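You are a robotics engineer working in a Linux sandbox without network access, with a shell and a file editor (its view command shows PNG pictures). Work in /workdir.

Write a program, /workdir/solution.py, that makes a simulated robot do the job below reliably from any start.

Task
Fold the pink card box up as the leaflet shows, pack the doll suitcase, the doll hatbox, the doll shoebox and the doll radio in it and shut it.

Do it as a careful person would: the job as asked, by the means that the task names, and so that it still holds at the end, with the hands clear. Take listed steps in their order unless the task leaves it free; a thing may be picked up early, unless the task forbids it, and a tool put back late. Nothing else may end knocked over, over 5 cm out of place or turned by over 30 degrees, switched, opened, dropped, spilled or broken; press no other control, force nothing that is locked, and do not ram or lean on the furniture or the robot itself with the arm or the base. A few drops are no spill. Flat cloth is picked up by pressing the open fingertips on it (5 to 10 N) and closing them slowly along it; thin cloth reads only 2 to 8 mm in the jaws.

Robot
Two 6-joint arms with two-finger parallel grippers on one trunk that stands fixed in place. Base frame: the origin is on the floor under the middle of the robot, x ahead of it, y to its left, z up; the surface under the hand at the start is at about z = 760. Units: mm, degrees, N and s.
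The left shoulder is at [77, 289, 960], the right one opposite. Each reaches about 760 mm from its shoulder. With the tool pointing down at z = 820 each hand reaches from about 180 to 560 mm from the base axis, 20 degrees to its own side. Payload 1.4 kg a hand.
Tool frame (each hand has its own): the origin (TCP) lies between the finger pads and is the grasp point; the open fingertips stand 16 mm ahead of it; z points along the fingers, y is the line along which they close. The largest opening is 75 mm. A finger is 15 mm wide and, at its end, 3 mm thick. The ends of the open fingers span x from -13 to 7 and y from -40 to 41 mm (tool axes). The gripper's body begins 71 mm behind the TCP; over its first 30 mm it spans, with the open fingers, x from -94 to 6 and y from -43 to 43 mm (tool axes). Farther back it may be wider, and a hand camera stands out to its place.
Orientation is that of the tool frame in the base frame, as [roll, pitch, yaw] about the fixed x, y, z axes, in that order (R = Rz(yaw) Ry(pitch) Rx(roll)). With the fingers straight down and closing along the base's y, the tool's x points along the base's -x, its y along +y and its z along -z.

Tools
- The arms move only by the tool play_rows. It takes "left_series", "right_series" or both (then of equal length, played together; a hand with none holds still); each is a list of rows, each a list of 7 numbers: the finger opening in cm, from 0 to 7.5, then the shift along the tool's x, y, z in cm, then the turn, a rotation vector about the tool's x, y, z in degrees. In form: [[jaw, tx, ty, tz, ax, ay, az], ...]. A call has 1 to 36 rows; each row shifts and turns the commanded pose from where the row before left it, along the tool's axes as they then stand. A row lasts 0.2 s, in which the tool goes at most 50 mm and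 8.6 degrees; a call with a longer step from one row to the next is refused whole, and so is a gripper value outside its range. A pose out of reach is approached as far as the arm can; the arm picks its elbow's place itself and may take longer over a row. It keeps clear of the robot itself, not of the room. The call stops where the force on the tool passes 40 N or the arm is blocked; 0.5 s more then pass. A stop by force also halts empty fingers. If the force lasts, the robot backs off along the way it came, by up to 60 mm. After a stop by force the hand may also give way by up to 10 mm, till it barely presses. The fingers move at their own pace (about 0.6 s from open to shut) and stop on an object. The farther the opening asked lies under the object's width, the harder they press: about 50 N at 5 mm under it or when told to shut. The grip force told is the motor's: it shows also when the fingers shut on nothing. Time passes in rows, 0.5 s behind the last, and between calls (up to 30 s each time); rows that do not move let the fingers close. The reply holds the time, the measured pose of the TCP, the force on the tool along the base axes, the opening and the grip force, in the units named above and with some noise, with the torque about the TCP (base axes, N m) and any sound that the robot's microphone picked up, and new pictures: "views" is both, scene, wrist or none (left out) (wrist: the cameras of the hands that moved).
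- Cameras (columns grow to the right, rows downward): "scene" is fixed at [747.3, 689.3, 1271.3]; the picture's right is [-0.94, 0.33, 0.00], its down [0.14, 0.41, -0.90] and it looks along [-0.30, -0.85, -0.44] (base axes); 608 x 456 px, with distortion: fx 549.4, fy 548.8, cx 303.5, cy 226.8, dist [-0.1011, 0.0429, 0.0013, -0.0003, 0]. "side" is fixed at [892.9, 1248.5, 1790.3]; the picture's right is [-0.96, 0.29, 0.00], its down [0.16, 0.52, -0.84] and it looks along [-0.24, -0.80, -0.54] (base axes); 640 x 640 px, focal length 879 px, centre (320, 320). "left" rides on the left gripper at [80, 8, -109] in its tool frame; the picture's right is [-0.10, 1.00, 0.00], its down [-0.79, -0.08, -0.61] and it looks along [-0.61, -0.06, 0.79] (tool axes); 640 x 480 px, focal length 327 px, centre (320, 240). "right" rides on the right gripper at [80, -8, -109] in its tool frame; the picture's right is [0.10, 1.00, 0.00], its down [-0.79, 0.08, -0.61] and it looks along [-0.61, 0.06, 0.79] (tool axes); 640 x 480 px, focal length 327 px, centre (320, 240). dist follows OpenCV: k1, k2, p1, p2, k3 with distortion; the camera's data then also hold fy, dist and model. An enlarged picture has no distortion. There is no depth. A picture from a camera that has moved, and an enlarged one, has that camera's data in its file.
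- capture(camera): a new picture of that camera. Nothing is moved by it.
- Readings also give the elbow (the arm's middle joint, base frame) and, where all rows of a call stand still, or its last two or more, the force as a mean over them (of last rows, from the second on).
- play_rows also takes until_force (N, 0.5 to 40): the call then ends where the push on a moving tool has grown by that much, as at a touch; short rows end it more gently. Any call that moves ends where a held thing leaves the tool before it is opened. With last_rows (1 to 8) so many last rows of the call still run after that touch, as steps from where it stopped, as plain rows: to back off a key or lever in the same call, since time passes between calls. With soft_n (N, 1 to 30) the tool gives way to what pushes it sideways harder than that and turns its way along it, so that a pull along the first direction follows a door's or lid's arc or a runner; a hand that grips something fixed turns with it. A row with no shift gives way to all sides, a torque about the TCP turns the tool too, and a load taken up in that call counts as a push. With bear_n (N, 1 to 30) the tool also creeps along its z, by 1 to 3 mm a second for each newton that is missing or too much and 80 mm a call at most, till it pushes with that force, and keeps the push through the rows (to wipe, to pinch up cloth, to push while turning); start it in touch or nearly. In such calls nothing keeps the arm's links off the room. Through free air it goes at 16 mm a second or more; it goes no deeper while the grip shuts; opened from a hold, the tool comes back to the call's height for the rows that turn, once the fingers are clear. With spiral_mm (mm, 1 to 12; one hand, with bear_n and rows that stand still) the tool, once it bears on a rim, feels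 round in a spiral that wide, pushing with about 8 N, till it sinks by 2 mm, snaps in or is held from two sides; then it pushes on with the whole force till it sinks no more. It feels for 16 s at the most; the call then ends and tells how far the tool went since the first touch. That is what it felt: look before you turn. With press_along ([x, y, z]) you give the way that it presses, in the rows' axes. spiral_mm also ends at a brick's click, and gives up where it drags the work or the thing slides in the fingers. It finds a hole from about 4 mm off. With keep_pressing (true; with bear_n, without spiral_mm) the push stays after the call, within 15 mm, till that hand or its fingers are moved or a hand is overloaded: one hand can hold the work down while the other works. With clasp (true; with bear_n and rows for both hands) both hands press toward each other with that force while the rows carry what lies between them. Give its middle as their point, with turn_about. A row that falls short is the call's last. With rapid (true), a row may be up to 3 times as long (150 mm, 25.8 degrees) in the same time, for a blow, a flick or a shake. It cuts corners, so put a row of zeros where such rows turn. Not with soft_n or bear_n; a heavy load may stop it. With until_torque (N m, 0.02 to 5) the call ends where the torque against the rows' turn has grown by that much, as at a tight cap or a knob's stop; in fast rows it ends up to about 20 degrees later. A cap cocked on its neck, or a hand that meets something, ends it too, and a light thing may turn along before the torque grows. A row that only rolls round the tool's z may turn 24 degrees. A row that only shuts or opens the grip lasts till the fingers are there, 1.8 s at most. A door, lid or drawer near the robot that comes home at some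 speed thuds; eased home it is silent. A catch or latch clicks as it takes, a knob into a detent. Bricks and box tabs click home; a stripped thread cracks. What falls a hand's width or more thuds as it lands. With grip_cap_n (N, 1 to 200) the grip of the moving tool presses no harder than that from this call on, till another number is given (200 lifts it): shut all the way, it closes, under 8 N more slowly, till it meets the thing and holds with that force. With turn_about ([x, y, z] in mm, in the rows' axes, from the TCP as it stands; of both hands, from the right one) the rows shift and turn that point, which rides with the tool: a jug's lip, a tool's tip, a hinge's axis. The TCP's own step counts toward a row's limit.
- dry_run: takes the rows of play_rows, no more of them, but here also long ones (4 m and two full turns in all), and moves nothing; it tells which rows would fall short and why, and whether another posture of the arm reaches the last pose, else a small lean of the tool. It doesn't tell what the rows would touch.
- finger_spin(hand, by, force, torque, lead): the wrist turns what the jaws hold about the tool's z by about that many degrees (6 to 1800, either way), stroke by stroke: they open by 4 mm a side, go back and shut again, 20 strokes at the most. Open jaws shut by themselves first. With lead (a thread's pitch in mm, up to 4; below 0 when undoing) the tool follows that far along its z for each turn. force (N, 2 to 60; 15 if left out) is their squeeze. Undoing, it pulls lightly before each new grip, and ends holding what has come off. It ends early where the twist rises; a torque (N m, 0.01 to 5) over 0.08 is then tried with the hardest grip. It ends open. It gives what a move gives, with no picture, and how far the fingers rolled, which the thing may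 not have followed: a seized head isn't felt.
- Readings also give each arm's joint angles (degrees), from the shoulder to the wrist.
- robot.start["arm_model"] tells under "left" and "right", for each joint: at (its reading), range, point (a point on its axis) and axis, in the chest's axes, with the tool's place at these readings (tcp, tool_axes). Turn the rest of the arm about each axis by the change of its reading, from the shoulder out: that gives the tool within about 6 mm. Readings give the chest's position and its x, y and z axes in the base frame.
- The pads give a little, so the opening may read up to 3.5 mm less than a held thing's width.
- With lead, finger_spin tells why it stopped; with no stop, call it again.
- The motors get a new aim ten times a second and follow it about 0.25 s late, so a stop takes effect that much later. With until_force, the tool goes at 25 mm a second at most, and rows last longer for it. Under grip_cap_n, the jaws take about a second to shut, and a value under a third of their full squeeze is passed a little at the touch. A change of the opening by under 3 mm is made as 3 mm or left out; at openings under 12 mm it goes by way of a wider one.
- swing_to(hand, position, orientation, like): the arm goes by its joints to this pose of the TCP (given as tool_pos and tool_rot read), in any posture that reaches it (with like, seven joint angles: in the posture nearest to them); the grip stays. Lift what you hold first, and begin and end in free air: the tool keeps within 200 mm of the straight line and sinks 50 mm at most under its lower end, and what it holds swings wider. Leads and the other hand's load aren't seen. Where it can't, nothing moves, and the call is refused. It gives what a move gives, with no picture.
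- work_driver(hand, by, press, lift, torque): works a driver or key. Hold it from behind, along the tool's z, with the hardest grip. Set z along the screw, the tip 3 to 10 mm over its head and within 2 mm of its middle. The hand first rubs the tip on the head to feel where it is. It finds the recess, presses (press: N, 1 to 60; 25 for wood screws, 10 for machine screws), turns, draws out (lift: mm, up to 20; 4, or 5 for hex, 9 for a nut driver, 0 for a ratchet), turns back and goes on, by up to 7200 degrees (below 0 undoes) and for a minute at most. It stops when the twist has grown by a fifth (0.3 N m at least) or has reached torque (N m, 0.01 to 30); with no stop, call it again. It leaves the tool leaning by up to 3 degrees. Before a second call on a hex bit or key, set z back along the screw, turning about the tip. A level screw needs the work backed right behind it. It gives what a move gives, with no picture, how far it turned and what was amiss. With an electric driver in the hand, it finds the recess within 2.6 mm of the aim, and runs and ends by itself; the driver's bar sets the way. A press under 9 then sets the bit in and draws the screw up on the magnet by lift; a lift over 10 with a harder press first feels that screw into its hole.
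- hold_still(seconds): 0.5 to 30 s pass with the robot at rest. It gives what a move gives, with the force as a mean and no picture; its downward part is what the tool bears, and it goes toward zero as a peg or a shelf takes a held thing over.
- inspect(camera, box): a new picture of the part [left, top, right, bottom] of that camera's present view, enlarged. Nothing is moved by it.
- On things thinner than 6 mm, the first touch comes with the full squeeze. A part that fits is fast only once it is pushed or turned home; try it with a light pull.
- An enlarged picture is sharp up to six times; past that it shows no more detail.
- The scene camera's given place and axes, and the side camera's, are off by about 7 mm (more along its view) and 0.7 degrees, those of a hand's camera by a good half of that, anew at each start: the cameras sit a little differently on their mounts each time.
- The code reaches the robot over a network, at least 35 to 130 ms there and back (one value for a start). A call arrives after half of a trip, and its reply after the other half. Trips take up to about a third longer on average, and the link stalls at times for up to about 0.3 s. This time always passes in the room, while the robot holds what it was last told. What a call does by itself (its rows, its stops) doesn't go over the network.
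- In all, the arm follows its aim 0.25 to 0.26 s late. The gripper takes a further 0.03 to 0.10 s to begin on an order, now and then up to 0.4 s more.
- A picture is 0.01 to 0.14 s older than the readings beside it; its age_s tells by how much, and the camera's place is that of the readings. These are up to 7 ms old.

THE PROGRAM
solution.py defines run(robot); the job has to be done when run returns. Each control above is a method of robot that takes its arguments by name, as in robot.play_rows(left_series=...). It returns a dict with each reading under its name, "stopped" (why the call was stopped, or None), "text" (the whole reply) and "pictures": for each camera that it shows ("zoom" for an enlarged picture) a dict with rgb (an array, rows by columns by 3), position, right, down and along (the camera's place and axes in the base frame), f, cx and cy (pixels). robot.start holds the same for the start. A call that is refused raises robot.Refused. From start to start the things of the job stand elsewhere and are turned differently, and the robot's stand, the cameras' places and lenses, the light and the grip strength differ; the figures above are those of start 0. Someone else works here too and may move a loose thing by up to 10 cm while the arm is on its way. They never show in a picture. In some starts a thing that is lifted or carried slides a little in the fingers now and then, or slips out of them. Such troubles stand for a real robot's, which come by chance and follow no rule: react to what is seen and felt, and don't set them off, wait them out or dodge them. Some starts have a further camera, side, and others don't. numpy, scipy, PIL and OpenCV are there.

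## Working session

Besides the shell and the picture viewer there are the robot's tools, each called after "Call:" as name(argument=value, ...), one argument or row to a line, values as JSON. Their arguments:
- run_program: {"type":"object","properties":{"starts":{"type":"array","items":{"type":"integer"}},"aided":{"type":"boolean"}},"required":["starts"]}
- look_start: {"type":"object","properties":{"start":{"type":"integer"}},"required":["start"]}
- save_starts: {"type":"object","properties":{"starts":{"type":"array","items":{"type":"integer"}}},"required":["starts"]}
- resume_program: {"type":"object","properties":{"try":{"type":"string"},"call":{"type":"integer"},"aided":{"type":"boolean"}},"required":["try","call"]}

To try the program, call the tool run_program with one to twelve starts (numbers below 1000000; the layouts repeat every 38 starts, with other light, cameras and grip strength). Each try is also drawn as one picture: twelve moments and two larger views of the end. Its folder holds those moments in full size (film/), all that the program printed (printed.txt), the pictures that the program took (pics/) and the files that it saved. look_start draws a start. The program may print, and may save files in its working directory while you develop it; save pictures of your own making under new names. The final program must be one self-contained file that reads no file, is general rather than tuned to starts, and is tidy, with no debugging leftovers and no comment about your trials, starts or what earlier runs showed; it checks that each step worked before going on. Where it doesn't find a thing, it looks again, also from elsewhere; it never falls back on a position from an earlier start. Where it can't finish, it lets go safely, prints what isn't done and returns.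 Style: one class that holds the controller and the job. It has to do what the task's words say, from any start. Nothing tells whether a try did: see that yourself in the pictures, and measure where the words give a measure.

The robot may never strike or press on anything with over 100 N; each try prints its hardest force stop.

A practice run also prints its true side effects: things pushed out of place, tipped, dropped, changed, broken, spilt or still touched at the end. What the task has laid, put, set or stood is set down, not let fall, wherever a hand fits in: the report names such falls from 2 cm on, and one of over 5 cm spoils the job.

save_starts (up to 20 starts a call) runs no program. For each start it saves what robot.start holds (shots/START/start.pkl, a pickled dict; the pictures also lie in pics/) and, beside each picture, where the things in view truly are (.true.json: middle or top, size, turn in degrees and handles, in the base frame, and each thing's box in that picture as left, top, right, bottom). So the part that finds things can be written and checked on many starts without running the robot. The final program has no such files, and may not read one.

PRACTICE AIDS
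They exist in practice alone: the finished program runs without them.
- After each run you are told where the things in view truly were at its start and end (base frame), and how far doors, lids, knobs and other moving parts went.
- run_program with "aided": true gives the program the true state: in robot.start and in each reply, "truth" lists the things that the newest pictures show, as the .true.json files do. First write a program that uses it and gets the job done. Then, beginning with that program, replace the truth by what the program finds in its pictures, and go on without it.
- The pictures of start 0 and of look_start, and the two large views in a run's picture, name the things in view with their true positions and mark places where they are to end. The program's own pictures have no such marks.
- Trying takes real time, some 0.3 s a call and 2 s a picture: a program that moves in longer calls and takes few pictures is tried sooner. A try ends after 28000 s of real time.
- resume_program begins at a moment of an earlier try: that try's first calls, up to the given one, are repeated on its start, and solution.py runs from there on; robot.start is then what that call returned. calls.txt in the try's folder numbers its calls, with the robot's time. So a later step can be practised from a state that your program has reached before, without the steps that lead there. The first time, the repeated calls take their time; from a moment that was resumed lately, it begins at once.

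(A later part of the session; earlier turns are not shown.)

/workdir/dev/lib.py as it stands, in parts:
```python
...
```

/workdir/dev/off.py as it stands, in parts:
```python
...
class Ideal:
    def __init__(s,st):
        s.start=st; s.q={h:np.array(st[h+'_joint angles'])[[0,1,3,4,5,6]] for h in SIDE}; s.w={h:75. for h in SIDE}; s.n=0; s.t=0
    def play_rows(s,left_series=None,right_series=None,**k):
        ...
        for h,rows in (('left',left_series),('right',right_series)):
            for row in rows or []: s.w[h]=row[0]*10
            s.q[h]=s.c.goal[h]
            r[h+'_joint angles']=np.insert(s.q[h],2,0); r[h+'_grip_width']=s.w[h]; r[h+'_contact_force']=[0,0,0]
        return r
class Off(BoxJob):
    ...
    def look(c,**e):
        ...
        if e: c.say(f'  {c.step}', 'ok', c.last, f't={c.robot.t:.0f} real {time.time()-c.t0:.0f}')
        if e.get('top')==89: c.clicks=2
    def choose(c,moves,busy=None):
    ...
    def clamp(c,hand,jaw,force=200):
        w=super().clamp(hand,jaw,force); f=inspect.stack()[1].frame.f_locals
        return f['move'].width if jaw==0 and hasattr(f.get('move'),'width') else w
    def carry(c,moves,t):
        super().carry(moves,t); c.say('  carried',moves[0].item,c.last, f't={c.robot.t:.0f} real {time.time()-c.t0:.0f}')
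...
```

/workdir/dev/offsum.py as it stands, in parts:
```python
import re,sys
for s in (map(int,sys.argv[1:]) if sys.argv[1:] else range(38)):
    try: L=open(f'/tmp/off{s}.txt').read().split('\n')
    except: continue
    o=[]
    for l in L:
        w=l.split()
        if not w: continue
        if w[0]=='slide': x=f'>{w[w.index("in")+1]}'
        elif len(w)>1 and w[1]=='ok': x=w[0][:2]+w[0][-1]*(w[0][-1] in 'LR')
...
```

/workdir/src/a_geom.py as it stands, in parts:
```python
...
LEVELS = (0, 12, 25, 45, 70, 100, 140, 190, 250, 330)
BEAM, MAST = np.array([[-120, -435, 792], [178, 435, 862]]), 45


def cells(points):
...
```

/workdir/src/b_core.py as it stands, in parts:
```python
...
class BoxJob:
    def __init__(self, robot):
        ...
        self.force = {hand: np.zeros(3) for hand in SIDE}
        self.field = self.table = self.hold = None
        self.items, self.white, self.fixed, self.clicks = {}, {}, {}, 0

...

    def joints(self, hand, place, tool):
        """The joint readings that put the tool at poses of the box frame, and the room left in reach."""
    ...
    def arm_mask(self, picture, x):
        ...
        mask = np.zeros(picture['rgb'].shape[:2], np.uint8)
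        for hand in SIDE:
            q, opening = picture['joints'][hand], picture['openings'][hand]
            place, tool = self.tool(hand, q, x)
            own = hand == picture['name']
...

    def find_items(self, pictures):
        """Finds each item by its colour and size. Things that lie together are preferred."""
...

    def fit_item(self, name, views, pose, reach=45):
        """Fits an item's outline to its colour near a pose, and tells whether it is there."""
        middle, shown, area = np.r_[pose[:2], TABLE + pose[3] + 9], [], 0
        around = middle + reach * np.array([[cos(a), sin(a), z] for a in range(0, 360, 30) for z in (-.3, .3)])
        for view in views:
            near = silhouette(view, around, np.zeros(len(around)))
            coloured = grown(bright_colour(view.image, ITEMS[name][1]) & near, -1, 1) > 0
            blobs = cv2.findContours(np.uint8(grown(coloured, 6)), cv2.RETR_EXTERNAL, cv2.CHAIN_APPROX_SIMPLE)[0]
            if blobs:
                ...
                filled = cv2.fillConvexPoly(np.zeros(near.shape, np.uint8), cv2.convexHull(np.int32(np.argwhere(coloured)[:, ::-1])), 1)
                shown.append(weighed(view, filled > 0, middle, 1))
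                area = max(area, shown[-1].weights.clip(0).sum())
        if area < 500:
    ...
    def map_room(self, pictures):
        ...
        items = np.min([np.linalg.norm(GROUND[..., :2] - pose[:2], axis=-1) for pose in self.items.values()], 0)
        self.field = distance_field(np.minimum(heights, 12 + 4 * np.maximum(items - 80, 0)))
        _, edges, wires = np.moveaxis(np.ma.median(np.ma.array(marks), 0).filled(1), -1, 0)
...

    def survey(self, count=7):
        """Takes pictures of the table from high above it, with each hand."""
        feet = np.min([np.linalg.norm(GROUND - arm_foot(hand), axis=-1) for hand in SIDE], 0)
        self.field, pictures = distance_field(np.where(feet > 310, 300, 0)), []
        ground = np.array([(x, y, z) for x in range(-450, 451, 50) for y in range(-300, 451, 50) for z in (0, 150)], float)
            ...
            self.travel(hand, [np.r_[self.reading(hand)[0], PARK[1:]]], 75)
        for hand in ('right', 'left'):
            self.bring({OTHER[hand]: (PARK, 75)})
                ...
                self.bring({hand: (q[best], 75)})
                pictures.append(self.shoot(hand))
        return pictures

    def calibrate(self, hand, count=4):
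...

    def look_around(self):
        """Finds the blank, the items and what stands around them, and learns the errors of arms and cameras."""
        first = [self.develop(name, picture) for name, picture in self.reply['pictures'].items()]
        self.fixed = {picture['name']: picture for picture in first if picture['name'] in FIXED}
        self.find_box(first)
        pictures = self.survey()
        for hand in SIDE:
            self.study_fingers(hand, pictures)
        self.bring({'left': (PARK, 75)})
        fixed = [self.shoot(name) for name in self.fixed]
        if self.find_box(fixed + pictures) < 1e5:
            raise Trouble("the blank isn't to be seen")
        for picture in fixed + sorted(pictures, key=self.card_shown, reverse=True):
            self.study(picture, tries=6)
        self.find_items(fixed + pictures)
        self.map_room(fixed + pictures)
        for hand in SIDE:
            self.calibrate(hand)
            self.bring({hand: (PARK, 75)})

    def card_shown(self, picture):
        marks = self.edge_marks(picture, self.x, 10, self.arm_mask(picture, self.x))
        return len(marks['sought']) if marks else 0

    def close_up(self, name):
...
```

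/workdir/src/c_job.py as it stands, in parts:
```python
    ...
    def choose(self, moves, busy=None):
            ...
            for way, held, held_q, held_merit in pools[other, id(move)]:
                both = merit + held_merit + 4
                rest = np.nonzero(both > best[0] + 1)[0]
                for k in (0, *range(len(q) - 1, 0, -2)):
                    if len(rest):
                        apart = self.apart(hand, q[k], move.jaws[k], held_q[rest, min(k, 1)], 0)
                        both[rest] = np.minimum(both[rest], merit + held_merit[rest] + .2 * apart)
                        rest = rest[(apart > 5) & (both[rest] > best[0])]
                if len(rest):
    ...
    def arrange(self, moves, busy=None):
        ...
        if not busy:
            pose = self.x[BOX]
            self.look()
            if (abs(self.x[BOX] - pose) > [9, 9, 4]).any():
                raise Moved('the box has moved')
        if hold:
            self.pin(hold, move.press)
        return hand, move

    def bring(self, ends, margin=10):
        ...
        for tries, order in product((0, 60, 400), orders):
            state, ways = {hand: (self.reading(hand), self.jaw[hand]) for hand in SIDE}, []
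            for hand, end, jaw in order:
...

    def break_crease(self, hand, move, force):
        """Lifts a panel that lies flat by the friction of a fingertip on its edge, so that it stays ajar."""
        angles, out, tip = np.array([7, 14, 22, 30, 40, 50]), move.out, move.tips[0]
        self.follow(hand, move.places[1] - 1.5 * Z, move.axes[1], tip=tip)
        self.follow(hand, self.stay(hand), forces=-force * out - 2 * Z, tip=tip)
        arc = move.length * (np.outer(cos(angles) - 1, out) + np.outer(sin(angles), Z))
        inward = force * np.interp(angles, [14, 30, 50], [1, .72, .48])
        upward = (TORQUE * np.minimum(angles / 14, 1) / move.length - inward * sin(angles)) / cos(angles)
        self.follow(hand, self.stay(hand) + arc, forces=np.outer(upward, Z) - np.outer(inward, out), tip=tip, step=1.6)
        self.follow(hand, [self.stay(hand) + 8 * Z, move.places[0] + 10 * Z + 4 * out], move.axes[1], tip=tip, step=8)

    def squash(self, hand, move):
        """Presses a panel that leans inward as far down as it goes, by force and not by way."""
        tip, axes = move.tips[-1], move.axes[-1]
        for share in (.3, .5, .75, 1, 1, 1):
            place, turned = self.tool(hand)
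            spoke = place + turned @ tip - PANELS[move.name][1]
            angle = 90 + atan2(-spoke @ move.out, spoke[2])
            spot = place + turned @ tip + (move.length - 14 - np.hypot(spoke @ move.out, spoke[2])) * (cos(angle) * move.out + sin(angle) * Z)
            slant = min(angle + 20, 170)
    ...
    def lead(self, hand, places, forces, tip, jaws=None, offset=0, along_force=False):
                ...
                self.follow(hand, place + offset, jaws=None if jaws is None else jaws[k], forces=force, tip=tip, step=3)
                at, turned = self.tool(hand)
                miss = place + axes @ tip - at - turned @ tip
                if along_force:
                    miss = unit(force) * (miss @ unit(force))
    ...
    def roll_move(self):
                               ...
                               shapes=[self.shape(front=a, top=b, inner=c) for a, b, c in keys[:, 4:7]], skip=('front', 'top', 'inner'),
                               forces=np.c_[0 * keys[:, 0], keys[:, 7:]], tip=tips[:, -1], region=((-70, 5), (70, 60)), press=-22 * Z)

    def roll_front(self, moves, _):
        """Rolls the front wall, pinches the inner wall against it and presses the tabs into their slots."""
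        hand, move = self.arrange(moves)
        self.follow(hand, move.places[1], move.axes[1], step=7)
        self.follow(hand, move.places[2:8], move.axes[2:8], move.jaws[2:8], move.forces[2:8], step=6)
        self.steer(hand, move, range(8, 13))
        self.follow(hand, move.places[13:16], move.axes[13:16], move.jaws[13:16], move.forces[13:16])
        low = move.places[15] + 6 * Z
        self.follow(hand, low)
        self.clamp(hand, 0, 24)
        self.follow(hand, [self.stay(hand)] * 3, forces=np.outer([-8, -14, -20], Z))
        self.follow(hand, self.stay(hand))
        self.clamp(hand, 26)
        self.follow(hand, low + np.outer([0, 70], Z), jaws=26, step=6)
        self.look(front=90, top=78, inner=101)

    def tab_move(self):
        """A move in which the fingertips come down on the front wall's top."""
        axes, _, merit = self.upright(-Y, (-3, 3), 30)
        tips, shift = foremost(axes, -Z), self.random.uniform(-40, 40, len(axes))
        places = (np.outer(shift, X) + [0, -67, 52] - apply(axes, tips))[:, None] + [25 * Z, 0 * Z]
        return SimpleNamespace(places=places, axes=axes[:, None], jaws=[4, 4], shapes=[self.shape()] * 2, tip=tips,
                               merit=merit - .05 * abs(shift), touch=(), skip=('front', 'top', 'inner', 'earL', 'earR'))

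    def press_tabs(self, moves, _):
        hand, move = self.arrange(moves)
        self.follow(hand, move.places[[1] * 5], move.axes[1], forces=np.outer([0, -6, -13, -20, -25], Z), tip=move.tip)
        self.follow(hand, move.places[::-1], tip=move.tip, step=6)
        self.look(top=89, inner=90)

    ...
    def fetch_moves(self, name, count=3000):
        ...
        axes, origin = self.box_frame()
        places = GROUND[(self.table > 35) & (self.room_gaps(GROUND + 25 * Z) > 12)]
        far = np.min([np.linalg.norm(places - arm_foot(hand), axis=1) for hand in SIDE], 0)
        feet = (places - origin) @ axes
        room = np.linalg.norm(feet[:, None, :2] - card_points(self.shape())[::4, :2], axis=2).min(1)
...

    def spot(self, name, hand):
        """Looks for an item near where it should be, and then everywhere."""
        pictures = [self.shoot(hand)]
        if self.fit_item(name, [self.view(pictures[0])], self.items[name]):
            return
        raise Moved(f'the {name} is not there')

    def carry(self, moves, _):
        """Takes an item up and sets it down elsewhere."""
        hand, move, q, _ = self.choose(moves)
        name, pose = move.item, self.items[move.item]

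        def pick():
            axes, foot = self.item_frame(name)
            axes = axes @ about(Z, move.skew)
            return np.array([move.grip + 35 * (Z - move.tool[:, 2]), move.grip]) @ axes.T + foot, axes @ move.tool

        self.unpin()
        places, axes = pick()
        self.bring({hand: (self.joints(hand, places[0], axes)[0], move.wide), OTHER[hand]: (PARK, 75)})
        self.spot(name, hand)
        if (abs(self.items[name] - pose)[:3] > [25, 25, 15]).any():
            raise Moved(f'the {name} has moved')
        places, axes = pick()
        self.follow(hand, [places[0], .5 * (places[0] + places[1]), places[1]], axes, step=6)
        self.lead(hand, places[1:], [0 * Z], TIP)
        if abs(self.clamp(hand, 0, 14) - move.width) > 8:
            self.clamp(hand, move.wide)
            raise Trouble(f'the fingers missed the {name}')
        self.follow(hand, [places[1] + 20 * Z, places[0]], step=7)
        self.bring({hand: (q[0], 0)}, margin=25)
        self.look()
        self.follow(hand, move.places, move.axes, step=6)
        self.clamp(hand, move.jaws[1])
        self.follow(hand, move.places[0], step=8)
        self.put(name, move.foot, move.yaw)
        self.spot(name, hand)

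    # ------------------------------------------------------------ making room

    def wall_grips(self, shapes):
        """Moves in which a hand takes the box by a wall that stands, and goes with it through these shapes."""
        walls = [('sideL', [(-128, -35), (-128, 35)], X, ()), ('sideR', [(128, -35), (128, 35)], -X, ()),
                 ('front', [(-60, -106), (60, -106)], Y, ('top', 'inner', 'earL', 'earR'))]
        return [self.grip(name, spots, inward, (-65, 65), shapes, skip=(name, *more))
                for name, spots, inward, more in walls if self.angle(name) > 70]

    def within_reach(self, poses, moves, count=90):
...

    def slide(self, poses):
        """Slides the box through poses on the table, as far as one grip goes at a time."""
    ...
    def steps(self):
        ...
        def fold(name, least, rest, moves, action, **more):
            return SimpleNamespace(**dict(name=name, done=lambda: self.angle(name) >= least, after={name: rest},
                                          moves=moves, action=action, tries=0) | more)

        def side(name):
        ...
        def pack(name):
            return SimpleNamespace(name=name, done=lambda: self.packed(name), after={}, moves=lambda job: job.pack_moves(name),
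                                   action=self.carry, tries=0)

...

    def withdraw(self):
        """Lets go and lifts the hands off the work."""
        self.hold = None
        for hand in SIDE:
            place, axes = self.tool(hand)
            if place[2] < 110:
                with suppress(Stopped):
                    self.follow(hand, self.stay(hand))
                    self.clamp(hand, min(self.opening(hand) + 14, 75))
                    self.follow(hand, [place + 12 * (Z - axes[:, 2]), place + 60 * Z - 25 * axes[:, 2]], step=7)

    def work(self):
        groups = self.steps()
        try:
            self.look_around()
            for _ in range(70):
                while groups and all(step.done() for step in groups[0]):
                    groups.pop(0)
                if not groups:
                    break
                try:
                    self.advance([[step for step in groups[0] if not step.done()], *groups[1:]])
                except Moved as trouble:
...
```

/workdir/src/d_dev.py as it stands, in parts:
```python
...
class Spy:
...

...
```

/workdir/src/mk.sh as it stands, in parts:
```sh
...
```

```bash
cd /workdir/src; cp c_job.py ../dev/c_job_old10.py; python - <<'E'
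import re
def sub(f,a,b):
    s=open(f).read(); assert s.count(a)==1,(f,a,s.count(a)); open(f,'w').write(s.replace(a,b))
def body(f,name,new):
    s=open(f).read(); m=re.search(r'    def '+name+r'\(.*?(?=\n    (?:def |@|# ---)|\Z)',s,re.S); open(f,'w').write(s[:m.start()]+new.strip('\n')+'\n'+s[m.end():])
open('/workdir/dev/ed.py','w').write('''import re
def sub(f,a,b):
    f='/workdir/src/'+f; s=open(f).read(); assert s.count(a)==1,(f,a,s.count(a)); open(f,'w').write(s.replace(a,b))
def body(f,name,new):
    f='/workdir/src/'+f; s=open(f).read(); m=re.search(r'    def '+name+r'\\(.*?(?=\\n    (?:def |@|# ---)|\\Z)',s,re.S); open(f,'w').write(s[:m.start()]+new.strip('\\n')+'\\n'+s[m.end():])
''')
sub('a_geom.py',"BEAM, MAST = np.array([[-120, -435, 792], [178, 435, 862]]), 45\n","BEAM, MAST = np.array([[-120, -435, 792], [178, 435, 862]]), 45\nAFAR = np.min([np.linalg.norm(GROUND - arm_foot(hand), axis=-1) for hand in SIDE], 0)  # from the nearer arm's foot\n")
sub('b_core.py',"""        feet = np.min([np.linalg.norm(GROUND - arm_foot(hand), axis=-1) for hand in SIDE], 0)
        self.field, pictures = distance_field(np.where(feet > 310, 300, 0)), []""","""        self.field, pictures = distance_field(np.where(AFAR > 310, 300, 0)), []""")
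sub('b_core.py',"distance_field(np.minimum(heights, 12 + 4 * np.maximum(items - 80, 0)))","distance_field(np.min([heights, 12 + 4 * np.maximum(items - 80, 0), np.where(AFAR > 310, 330, 70)], 0))")
sub('c_job.py',"""        places = GROUND[(self.table > 35) & (self.room_gaps(GROUND + 25 * Z) > 12)]
        far = np.min([np.linalg.norm(places - arm_foot(hand), axis=1) for hand in SIDE], 0)
""","""        bare = (self.table > 35) & (self.room_gaps(GROUND + 25 * Z) > 12)
        places, far = GROUND[bare], AFAR[bare]
""")
sub('b_core.py',"""    def joints(self, hand, place, tool):""","""    def point(self, hand, tip):
        \"\"\"Where a point of the tool is, in the box frame.\"\"\"
        place, axes = self.tool(hand)
        return place + axes @ tip

    def joints(self, hand, place, tool):""")
body('c_job.py','break_crease','''
    def break_crease(self, hand, move, force, top=44):
        """Lifts a panel that lies flat by the friction of a fingertip on its edge, so that it stays ajar."""
        out, tip, length, angle = move.out, move.tips[0], move.length, 0
        self.follow(hand, move.places[1] - 1.5 * Z, move.axes[1], tip=tip)
        self.follow(hand, self.stay(hand), forces=-force * out - 2 * Z, tip=tip)
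        start, hinge = self.stay(hand), self.point(hand, tip) - length * out
        for _ in range(10):
            ahead, along, normal = about(np.cross(out, Z), np.array([13, 7, 97]) + angle) @ out
            self.follow(hand, start + length * (ahead - out), forces=TORQUE / length * min(angle / 14 + .5, 1) * normal - force * along, tip=tip, step=2)
            spoke = self.point(hand, tip) - hinge
            angle = atan2(spoke[2], spoke @ out)
            if angle > top or spoke @ along < length - 12:
                break
        self.follow(hand, [self.stay(hand) + 5 * Z, move.places[0] + 14 * Z + 4 * out], move.axes[1], tip=tip, step=8)
''')
sub('c_job.py',"""            place, turned = self.tool(hand)
            spoke = place + turned @ tip - PANELS[move.name][1]
            angle = 90 + atan2(-spoke @ move.out, spoke[2])
            spot = place + turned @ tip + (""","""            spoke = self.point(hand, tip) - PANELS[move.name][1]
            angle = 90 + atan2(-spoke @ move.out, spoke[2])
            spot = self.point(hand, tip) + (""")
sub('c_job.py',"""                at, turned = self.tool(hand)
                miss = place + axes @ tip - at - turned @ tip
""","""                miss = place + axes @ tip - self.point(hand, tip)
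""")
sub('c_job.py',"""                both = merit + held_merit + 4
""","""                both = merit + held_merit + 4
                if hasattr(move, 'out'):
                    both -= .06 * abs(np.cross(np.reshape(way.spot, (-1, 3))[held] - move.places[number, 1], move.out)[:, 2])
""")
sub('c_job.py',"""                        both[rest] = np.minimum(both[rest], merit + held_merit[rest] + .2 * apart)
""","""                        both[rest] = np.minimum(both[rest], alone[rest] - 4 + .2 * apart)
""")
sub('c_job.py',"""                rest = np.nonzero(both > best[0] + 1)[0]
""","""                alone, rest = both.copy(), np.nonzero(both > best[0] + 1)[0]
""")
sub('c_job.py',"""forces=np.c_[0 * keys[:, 0], keys[:, 7:]], tip=tips[:, -1], region""","""forces=np.c_[0 * keys[:, 0], keys[:, 7:]], seat=places[:, -1] - [0, 11.5, 75], region""")
body('c_job.py','roll_front','''
    def roll_front(self, moves, _):
        """Rolls the front wall over the ears and seats its tabs."""
        hand, move = self.arrange(moves)
        self.follow(hand, move.places[1], move.axes[1], step=7)
        self.follow(hand, move.places[2:8], move.axes[2:8], move.jaws[2:8], move.forces[2:8], step=6)
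        self.steer(hand, move, range(8, 13))
        self.follow(hand, move.places[13:16], move.axes[13:16], move.jaws[13:16], move.forces[13:16])
        self.seat_tabs(hand, move.seat)

    def seat_tabs(self, hand, seat):
        """Pinches the inner wall against the front wall, draws it down with a light grip and presses on its top.
        At the seat the fingertips would stand on the table between the two."""
        self.follow(hand, seat + [0, 8, 14])
        self.clamp(hand, 0)
        self.clamp(hand, 0, 12)
        with suppress(Stopped):
            self.follow(hand, [self.stay(hand)] * 3, forces=np.outer([-8, -16, -23], Z))
        self.follow(hand, self.stay(hand))
        self.clamp(hand, 28)
        self.follow(hand, seat + [[0, 2, 16], [0, 0, 70]], step=6)
        self.clamp(hand, 4)
        for force in (6, 12, 18):
            if self.clicks < 2:
                self.follow(hand, seat + [0, .5, 52], forces=-force * Z)
        self.follow(hand, [self.stay(hand), seat + 80 * Z], step=6)
        self.look(front=90, **dict(top=90, inner=90) if self.clicks > 1 else dict(top=70, inner=105))
''')
body('c_job.py','tab_move','''
    def tab_move(self):
        """A move in which the fingers come down on both sides of the rolled front wall."""
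        axes, _, merit = self.upright(-Y, (-3, 3), 30)
        shift = self.random.uniform(-40, 40, len(axes))
        seats = np.outer(shift, X) - 67.5 * Y - apply(axes, foremost(axes, -Z))
        return SimpleNamespace(places=seats[:, None] + [[0, 8, 80], [0, 8, 6]], axes=axes[:, None], jaws=[36, 36], shapes=[self.shape()] * 2,
                               seat=seats, merit=merit - .05 * abs(shift), touch=('base',), skip=('front', 'top', 'inner', 'earL', 'earR'))
''')
body('c_job.py','press_tabs','''
    def press_tabs(self, moves, _):
        hand, move = self.arrange(moves)
        self.seat_tabs(hand, move.seat)
''')
E
grep -n "touch=('table',)" c_job.py; cat > e21.py <<'E'


def run(robot):
    c = Dev(robot); c.load('/workdir/runs/060_start9', 99)
    for pitch, top in ((22, 20), (33, 20), (22, 44)):
        def upright(across, lean, p=35, count=3000):
            axes, side, merit = BoxJob.upright(c, across, lean, p, count)
            return axes, side, -.5 * abs(-10 * merit - pitch)
        c.upright = upright
        move = c.edge_stroke('sideR', 48.1, (-40, 40), 176, MIDDLE, 32); move.hands = ['left']
        hand, move = c.arrange([move])
        c.break_crease(hand, move, 12, top)
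    c.look()
E
./mk.sh e21.py
```

```text
361:        return SimpleNamespace(places=places, axes=axes, jaws=keys[:, 2], merit=merit - .05 * abs(shift), touch=('table',),
```

Call:
resume_program(
  try="060_start9",
  call=99,
  aided=true,
)

```text
start 9: the program ran to its end; ended at 264 s after 43 calls; force stops 0; side effects: gift is still touched; picture: runs/062_start9/film.png
truly, at the start (base frame, mm): pink card box middle [283.0, -105.0, 761.0], turned -130.0 degrees; doll suitcase middle [558.0, 211.0, 773.0], turned -136.0 degrees; pink card box inside top [284.0, -106.0, 763.0], turned -130.0 degrees; doll hatbox middle [491.0, 149.0, 773.0], turned -140.0 degrees; doll shoebox middle [614.0, 145.0, 773.0], turned -147.0 degrees; doll radio middle [543.0, 86.0, 772.0], turned -134.0 degrees; pink card box back wall middle [356.0, -166.0, 761.0], turned to -0.0 degrees (shut 90.0, open 0.0); pink card box left side middle [361.0, -12.0, 761.0], turned to 0.0 degrees (shut 90.0, open 0.0); pink card box left back ear middle [433.0, -73.0, 761.0], turned to 0.0 degrees (shut 90.0, open 0.0); pink card box front wall middle [210.0, -43.0, 761.0], turned to -0.0 degrees (shut 90.0, open 0.0); pink card box wall top middle [189.0, -25.0, 761.0], turned to -0.0 degrees (shut 90.0, open 0.0); pink card box right side middle [205.0, -197.0, 761.0], turned to 0.0 degrees (shut 90.0, open 0.0); pink card box left front ear middle [286.0, 50.0, 761.0], turned to -0.0 degrees (shut 90.0, open 0.0); pink card box right back ear middle [278.0, -258.0, 761.0], turned to 0.0 degrees (shut 90.0, open 0.0); pink card box lid middle [426.0, -224.0, 761.0], turned to -0.0 degrees (shut 90.0, open 0.0); pink card box inner wall middle [168.0, -8.0,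 761.0], turned to -0.0 degrees (shut 90.0, open 0.0)
truly, at the end (base frame, mm): pink card box middle [360.0, -176.0, 761.0], turned 51.0 degrees; doll suitcase middle [558.0, 211.0, 773.0], turned -136.0 degrees; pink card box inside top [359.0, -175.0, 763.0], turned 51.0 degrees; doll hatbox middle [491.0, 149.0, 773.0], turned -140.0 degrees; doll shoebox middle [614.0, 145.0, 773.0], turned -147.0 degrees; doll radio middle [543.0, 86.0, 772.0], turned -134.0 degrees; pink card box right side middle [428.0, -92.0, 783.0], turned to 63.1 degrees (shut 90.0, open 0.0); pink card box left side middle [298.0, -252.0, 786.0], turned to 84.8 degrees (shut 90.0, open 0.0); pink card box front wall middle [435.0, -236.0, 762.0], turned to 0.1 degrees (shut 90.0, open 0.0); pink card box back wall middle [286.0, -116.0, 761.0], turned to 0.0 degrees (shut 90.0, open 0.0); pink card box right back ear middle [354.0, -32.0, 783.0], turned to 0.1 degrees (shut 90.0, open 0.0); pink card box right front ear middle [504.0, -153.0, 783.0], turned to 0.2 degrees (shut 90.0, open 0.0); pink card box wall top middle [456.0, -253.0, 762.0], turned to 0.0 degrees (shut 90.0, open 0.0); pink card box left front ear middle [356.0, -324.0, 784.0], turned to -41.8 degrees (shut 90.0, open 0.0); pink card box left back ear middle [218.0, -211.0, 784.0], turned to -41.9 degrees (shut 90.0, open 0.0); pink card box inner wall middle [477.0, -270.0, 762.0], turned to 0.0 degrees (shut 90.0, open 0.0)
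truly, parts that move: pink card box back wall turns from 90 (shut) to 0 (open) degrees: -0 at the start, -0.1 to -0 on the way, 0 at the end; pink card box left side turns from 90 (shut) to 0 (open) degrees: 0 at the start, 0 to 84.8 on the way, 84.8 at the end; pink card box left back ear turns from 90 (shut) to 0 (open) degrees: 0 at the start, -41.9 to 0 on the way, -41.9 at the end; pink card box front wall turns from 90 (shut) to 0 (open) degrees: -0 at the start, -0 to 0.6 on the way, 0.1 at the end; pink card box wall top turns from 90 (shut) to 0 (open) degrees: -0 at the start, -0 to -0 on the way, 0 at the end; pink card box right side turns from 90 (shut) to 0 (open) degrees: 0 at the start, 0 to 84.8 on the way, 63.1 at the end; pink card box left front ear turns from 90 (shut) to 0 (open) degrees: -0 at the start, -41.8 to -0 on the way, -41.8 at the end; pink card box right back ear turns from 90 (shut) to 0 (open) degrees: 0 at the start, 0 to 0.1 on the way, 0.1 at the end
```

```bash
cd /workdir/dev; python lg.py 062 9
```

```text
 chose left q [42 63 55 42 84 6] lean 24 at [122 -8 21] hold (([-18, -8, 19]), 21) 1s
 look 7 box off [-1 0 0] sideL=85 earL=-42 rearL=-42 box [361 -176 51]
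107 r pin tip [-18 -4 0] err [-2 5 -2] F [-6 0 29] w 0
108 l break_crease tip [149 -8 1] err [0 1 2] F [-1 1 3] w 60
109 l break_crease tip [136 -6 2] err [-14 2 1] F [11 2 1] w 61
110 l break_crease tip [135 -6 8] err [1 0 -4] F [12 -4 -2] w 61 sideR=6
111 l break_crease tip [134 -6 12] err [1 0 -7] F [13 -1 -2] w 61 sideR=11
112 l break_crease tip [133 -6 14] err [2 1 -8] F [14 -2 -1] w 61 sideR=15
113 l break_crease tip [133 -5 15] err [3 1 -9] F [14 -2 -2] w 61
114 l break_crease tip [133 -6 15] err [4 1 -10] F [13 -1 -1] w 61 sideR=16
115 l break_crease tip [132 -5 17] err [3 1 -8] F [13 3 0] w 61 sideR=19
116 l break_crease tip [131 -5 18] err [3 1 -9] F [14 -3 -1] w 61
117 l break_crease tip [154 -4 36] err [0 5 -8] F [0 5 0] w 60 sideR=5
 chose left q [43 53 77 19 86 7] lean 34 at [122 -8 20] hold (([-18, -8, 19]), 21) 0s
 look 8 box off [0 0 0]
123 l break_crease tip [150 -9 0] err [0 2 2] F [1 1 4] w 60
124 l break_crease tip [136 -8 1] err [-14 1 1] F [10 -1 4] w 61
125 l break_crease tip [134 -9 9] err [0 -1 -3] F [12 -4 -1] w 61 sideR=12
126 l break_crease tip [132 -8 16] err [0 0 -3] F [13 1 -1] w 61 sideR=22
127 l break_crease tip [129 -7 21] err [1 1 -5] F [12 -2 0] w 61 sideR=29
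128 l break_crease tip [156 -7 37] err [3 4 -7] F [-1 3 -1] w 60 sideR=10
 chose left q [42 63 55 43 84 6] lean 23 at [122 -5 20] hold (([-18, -8, 19]), 21) 0s
 look 9 box off [0 0 0]
134 l break_crease tip [150 -3 0] err [1 2 2] F [0 2 3] w 60
135 l break_crease tip [135 0 0] err [-15 2 0] F [10 2 4] w 61
136 l break_crease tip [132 -1 12] err [-2 0 1] F [11 -4 0] w 61 sideR=23
137 l break_crease tip [95 -1 29] err [-35 0 6] F [6 0 2] w 60 sideR=85
138 l break_crease tip [155 -1 39] err [2 4 -5] F [0 2 0] w 60 sideR=63
 look 10 box off [0 0 0]
```

```bash
cd /workdir/dev; python - <<'E'
from ed import *
body('c_job.py','break_crease','''
    def break_crease(self, hand, move, force):
        """Lifts a panel that lies flat by the friction of a fingertip on its edge, so that it stays ajar."""
        out, tip, length, angle = move.out, move.tips[0], move.length, 0
        self.follow(hand, move.places[1] - 1.5 * Z, move.axes[1], tip=tip)
        self.follow(hand, self.stay(hand), forces=-force * out - 2 * Z, tip=tip)
        start, hinge = self.stay(hand), self.point(hand, tip) - length * out
        for goal in range(12, 80, 9):
            ahead, along, normal = about(np.cross(out, Z), np.array([goal, angle + 4, angle + 94])) @ out
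            self.follow(hand, start + length * (ahead - out), forces=TORQUE / length * min(angle / 14 + .5, 1) * normal - force * along, tip=tip, step=2)
            spoke = self.point(hand, tip) - hinge
            angle = atan2(spoke[2], spoke @ out)
            if angle > 34 or spoke @ along < length - 12:
                break
        self.follow(hand, [self.stay(hand) + 6 * Z, move.places[0] + 20 * Z + 4 * out], move.axes[1], tip=tip, step=6)
''')
body('b_core.py','find_items','''
    def find_items(self, names, pictures):
        """Finds items by their colours and sizes, and tells whether all are there. Things that lie together are preferred."""
        views, scores = [self.view(picture) for picture in pictures], {}
        for name in names:
            votes = matches(views, [grown(bright_colour(view.image, ITEMS[name][1]), 3, -3) > 0 for view in views])
            scores[name] = ndimage.gaussian_filter(votes, 2) - 2 * ndimage.gaussian_filter(votes, 9)
        company = sum(grown(score.clip(0), 28) for score in scores.values())
        company *= self.table is None or self.field[..., 5] > 0
        spots = {name: GROUND[np.unravel_index((score * company).argmax(), score.shape)] for name, score in scores.items()}
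        return all([self.fit_item(name, views, np.r_[spot[:2], 0, 4]) for name, spot in spots.items()])
''')
sub('b_core.py',"""                shown.append(weighed(view, filled > 0, middle, 1))
""","""                shown.append(weighed(varied(view, free=view.free & ~self.screened(view, middle)), filled > 0, middle, 1))
""")
sub('b_core.py',"""    def fit_item(self""",'''    def screened(self, view, place):
        """The pixels of a view that show panels nearer than a place of the base frame."""
        (turns, shifts), (axes, origin) = self.shape(), self.box_frame()
        sides = ((((np.array([view.eye, place]) - origin) @ axes)[:, None] - shifts) * turns[:, :, 2]).sum(-1)
        nearer = (sides.prod(0) < 0)[CARD[:, 0].astype(int)]
        return silhouette(view, in_room(self.x[None, BOX], card_points((turns, shifts))[nearer])[0], CARD[nearer, 0])

    def fit_item(self''')
sub('b_core.py',"""        self.field, pictures = distance_field(np.where(AFAR > 310, 300, 0)), []
""","""        pictures = []
""")
sub('b_core.py',"""        for hand in SIDE:
            self.travel(hand, [np.r_[self.reading(hand)[0], PARK[1:]]], 75)
        for hand in ('right', 'left'):""","""        for hand in ('right', 'left'):""")
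sub('b_core.py',"""                pictures.append(self.shoot(hand))
        return pictures""","""                pictures.append(self.shoot(hand))
        self.bring({'left': (PARK, 75)})
        return [self.shoot(name) for name in self.fixed] + pictures""")
sub('b_core.py',"def survey(self, count=7):","def survey(self, count):")
sub('b_core.py',"Takes pictures of the table from high above it, with each hand.","Takes pictures of the table with the fixed cameras, and with each hand from high above it.")
body('b_core.py','look_around','''
    def look_around(self):
        """Finds the blank, the items and what stands around them, and learns the errors of arms and cameras."""
        first = [self.develop(name, picture) for name, picture in self.reply['pictures'].items()]
        self.fixed, pictures = {picture['name']: picture for picture in first if picture['name'] in FIXED}, []
        self.find_box(first)
        for hand in SIDE:
            self.travel(hand, [np.r_[self.reading(hand)[0], PARK[1:]]], 75)
        for _ in range(2):
            pictures += self.survey(7)
            if self.find_box(pictures) > 1e5 and self.find_items(ITEMS, pictures):
                break
        else:
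            raise GivenUp("the blank or an item isn't to be seen")
        for hand in SIDE:
            self.study_fingers(hand, pictures)
        for picture in sorted(pictures, key=lambda picture: (picture['name'] in FIXED, self.card_shown(picture)), reverse=True):
            self.study(picture, tries=6)
        self.find_items(ITEMS, pictures)
        self.map_room(pictures)
        for hand in SIDE:
            self.calibrate(hand)
            self.bring({hand: (PARK, 75)})
''')
sub('b_core.py',"""        self.field = self.table = self.hold = None
        self.items, self.white, self.fixed, self.clicks = {}, {}, {}, 0""","""        self.field, self.table, self.hold = distance_field(np.where(AFAR > 310, 300, 0)), None, None
        self.items, self.white, self.fixed, self.fallen, self.clicks = {}, {}, {}, set(), 0""")
sub('c_job.py',"state, ways = {hand: (self.reading(hand), self.jaw[hand]) for hand in SIDE}, []","state, ways = {hand: (self.reading(hand), self.opening(hand)) for hand in SIDE}, []")
body('c_job.py','spot','''
    def spot(self, name, hand):
        """Looks for an item near where it should be, and then everywhere."""
        if not self.fit_item(name, [self.view(self.shoot(hand))], self.items[name]):
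            self.seek(name)
            raise Moved(f'the {name} was not in its place')

    def seek(self, name):
        pictures = []
        for count in (2, 4, 6):
            pictures += self.survey(count)
            if self.find_items([name], pictures):
                return
        raise GivenUp(f"the {name} isn't to be seen")
''')
body('c_job.py','carry','''
    def carry(self, moves, _):
        """Takes an item up and sets it down elsewhere."""
        hand, move, q, _ = self.choose(moves)
        name, pose = move.item, self.items[move.item]

        def pick():
            axes, foot = self.item_frame(name)
            axes = axes @ about(Z, move.skew)
            return np.array([move.grip + 35 * (Z - move.tool[:, 2]), move.grip]) @ axes.T + foot, axes @ move.tool

        def holding():
            return abs(self.opening(hand) - move.width) < 9

        def set_down(places, axes):
            self.follow(hand, places, axes, step=6)
            self.clamp(hand, move.jaws[1])
            self.follow(hand, places[0], step=8)

        self.unpin()
        places, axes = pick()
        self.bring({hand: (self.joints(hand, places[0], axes)[0], move.wide), OTHER[hand]: (PARK, 75)})
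        for _ in range(2):
            self.spot(name, hand)
            if (abs(self.items[name] - pose)[:3] > [20, 20, 15]).any():
                raise Moved(f'the {name} has moved')
            places, axes = pick()
            self.follow(hand, places[0], axes, step=6)
        self.follow(hand, places[1], step=6)
        self.lead(hand, places[1:], [0 * Z], TIP)
        self.clamp(hand, 0, 14)
        if not holding():
            set_down(places, axes)
            self.spot(name, hand)
            raise Trouble(f'the fingers missed the {name}')
        try:
            self.follow(hand, [places[1] + 20 * Z, places[0]], step=7)
            self.bring({hand: (q[0], 0)}, margin=20)
            self.confirm()
            set_down(move.places, move.axes)
        except Trouble:
            if holding():
                places, axes = pick()
                self.bring({hand: (self.joints(hand, places[0], axes)[0], 0)}, margin=20)
                set_down(places, axes)
            else:
                self.fallen.add(name)
                self.withdraw()
                self.seek(name)
            raise
        self.fallen.discard(name)
        self.put(name, move.foot, move.yaw)
        self.spot(name, hand)
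''')
sub('c_job.py',"""            pose = self.x[BOX]
            self.look()
            if (abs(self.x[BOX] - pose) > [9, 9, 4]).any():
                raise Moved('the box has moved')
        if hold:
            self.pin(hold, move.press)
        return hand, move
""","""            self.confirm()
        if hold:
            self.pin(hold, move.press)
        return hand, move

    def confirm(self):
        pose = self.x[BOX]
        self.look()
        if (abs(self.x[BOX] - pose) > [9, 9, 4]).any():
            raise Moved('the box has moved')
""")
sub('c_job.py',"done=lambda: self.packed(name), after={}, moves=lambda job: job.pack_moves(name),\n                                   action=self.carry, tries=0)",
 "done=lambda: self.packed(name) and name not in self.fallen, after={},\n                                   moves=lambda job: job.pack_moves(name), action=self.carry, tries=0)")
sub('c_job.py',"""            return SimpleNamespace(**dict(name=name, done=lambda: self.angle(name) >= least, after={name: rest},
                                          moves=moves, action=action, tries=0) | more)
""","""            def done():
                step.passed = self.angle(name) >= (.75 * least if step.passed else least)
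                return step.passed

            step = SimpleNamespace(**dict(name=name, done=done, after={name: rest}, moves=moves, action=action, tries=0, passed=False) | more)
            return step
""")
body('c_job.py','work','''
    def work(self):
        """Takes the steps until all are done. One that has come undone is taken again."""
        def to_do():
            return [left for group in groups if (left := [step for step in group if not step.done()])]

        groups, troubles = [], 0
        try:
            self.look_around()
            groups = self.steps()
            for _ in range(70):
                if not to_do() or troubles > 8:
                    break
                try:
                    self.advance(to_do())
                except Trouble as trouble:
                    print(trouble)
                    troubles += not isinstance(trouble, Moved)
                    self.withdraw()
                    self.look()
        except (GivenUp, Trouble) as trouble:
            print(trouble)
            self.withdraw()
        with suppress(Trouble):
            self.unpin()
            self.bring({hand: (PARK, 75) for hand in SIDE})
        left = [step.name for group in to_do() for step in group] if groups else ['everything']
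        print('not done: ' + ', '.join(left) if left else 'the box is folded, packed and shut')
''')
body('c_job.py','withdraw','''
    def withdraw(self):
        """Lets go and lifts the hands off the work."""
        hold, self.hold = self.hold, None
        for hand in sorted(SIDE, key=lambda hand: bool(hold) and hand == hold.hand):
            if self.tool(hand)[0][2] < 90:
                with suppress(Stopped):
                    self.follow(hand, self.stay(hand))
                    place, axes = self.tool(hand)
                    if not hold or hand != hold.hand:
                        self.clamp(hand, min(self.opening(hand) + 18, 75))
                    self.follow(hand, [place + 12 * (Z - axes[:, 2]), place + 60 * Z - 25 * axes[:, 2]], step=7)
''')
sub('d_dev.py',"""    def slide(self, poses):""","""    def fit_item(self, name, views, pose, reach=45):
        ok = super().fit_item(name, views, pose, reach); t = self.tr.get('doll ' + name)
        if t and name in self.items and self.table is not None:
            self.say('   item', name, ok, self.items[name], 'off', self.items[name][:2] - t['centre'][:2], round((self.items[name][2] - t['yaw'] + 90) % 180 - 90), 'z', t['centre'][2], 'tilt', t.get('tilt'))
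            if self.record and len(views) == 1: pickle.dump(dict(x=self.x, P=self.P, pics=[slim(views[0].picture)], white=self.white, name=name, pose=pose, t=t, items=self.items), open(f'spot{self.calls:03d}.pkl', 'wb'))
        return ok

    def slide(self, poses):""")
sub('d_dev.py',"'clicks', 'looks')","'clicks', 'looks', 'fallen')")
sub('d_dev.py',"loud=not all(e.startswith('heard') for e in ex))","loud=False)")
E
cd ../src; ./mk.sh e19.py; cd ../dev; grep -n "clicks" off.py; sed -i "s/if e.get('top')==89: c.clicks=2/if 'inner' in e: c.clicks=2; c.x[CREASES]=c.angles(top=90,inner=90)/" off.py; time python off.py 25 2>&1 | tail -32
```

```text
32:        if e.get('top')==89: c.clicks=2
== layout 25 [ 397. -119. -125.]
  sideL ok left t=27 real 1
  sideL ok left t=51 real 1
  sideR ok right t=82 real 2
  sideR ok right t=105 real 2
  rearL ok right t=133 real 3
  rearR ok right t=158 real 4
  earL ok left t=179 real 5
  earR ok right t=207 real 6
  front ok right t=243 real 9
  inner ok left t=289 real 10
  slide from [ 397. -119. -125.] to [479.6 -19.7 145. ] in 9 real 17
  wingL ok right t=347 real 18
  wingL ok right t=367 real 18
  wingR ok left t=392 real 19
  wingR ok left t=411 real 19
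  flap ok right t=448 real 20
  flap ok right t=463 real 20
  slide from [479.6 -19.7 145. ] to [348.4  40.8 225. ] in 8 real 29
  back ok right t=527 real 31
  TROUBLE ['suitcase', 'hatbox', 'shoebox', 'radio'] the fingers missed the suitcase
  TROUBLE ['suitcase', 'hatbox', 'shoebox', 'radio'] the fingers missed the suitcase
  TROUBLE ['suitcase', 'hatbox', 'shoebox', 'radio'] the fingers missed the suitcase
too many troubles
not done: suitcase, hatbox, shoebox, radio, lid
real	0m31.873s
user	0m40.450s
sys	0m1.232s
```

```bash
cd /workdir/dev; python - <<'E'
s=open('off.py').read()
s=s.replace("s.n=0; s.t=0","s.n=0; s.t=0; s.held={h:0 for h in SIDE}")
s=s.replace("for row in rows or []: s.w[h]=row[0]*10","for row in rows or []:\n                if row[0]*10>s.held[h]: s.held[h]=0\n                s.w[h]=max(row[0]*10,s.held[h])")
s=s.replace("""        w=super().clamp(hand,jaw,force); f=inspect.stack()[1].frame.f_locals
        return f['move'].width if jaw==0 and hasattr(f.get('move'),'width') else w""","""        f=inspect.stack()[1].frame.f_locals
        if jaw==0 and hasattr(f.get('move'),'width'): c.robot.held[hand]=f['move'].width
        return super().clamp(hand,jaw,force)""")
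open('off.py','w').write(s)
E
time python off.py 25 2>&1 | tail -12
```

```text
  wingR ok left t=411 real 19
  flap ok right t=448 real 19
  flap ok right t=463 real 20
  slide from [479.6 -19.7 145. ] to [348.4  40.8 225. ] in 8 real 30
  back ok right t=527 real 31
  carried suitcase left t=566 real 31
  carried hatbox left t=593 real 32
  carried shoebox left t=622 real 32
  carried radio left t=649 real 32
  lid ok left t=688 real 33
  lid ok left t=712 real 33
the box is folded, packed and shut
real	0m33.512s
user	0m41.886s
sys	0m1.433s
```

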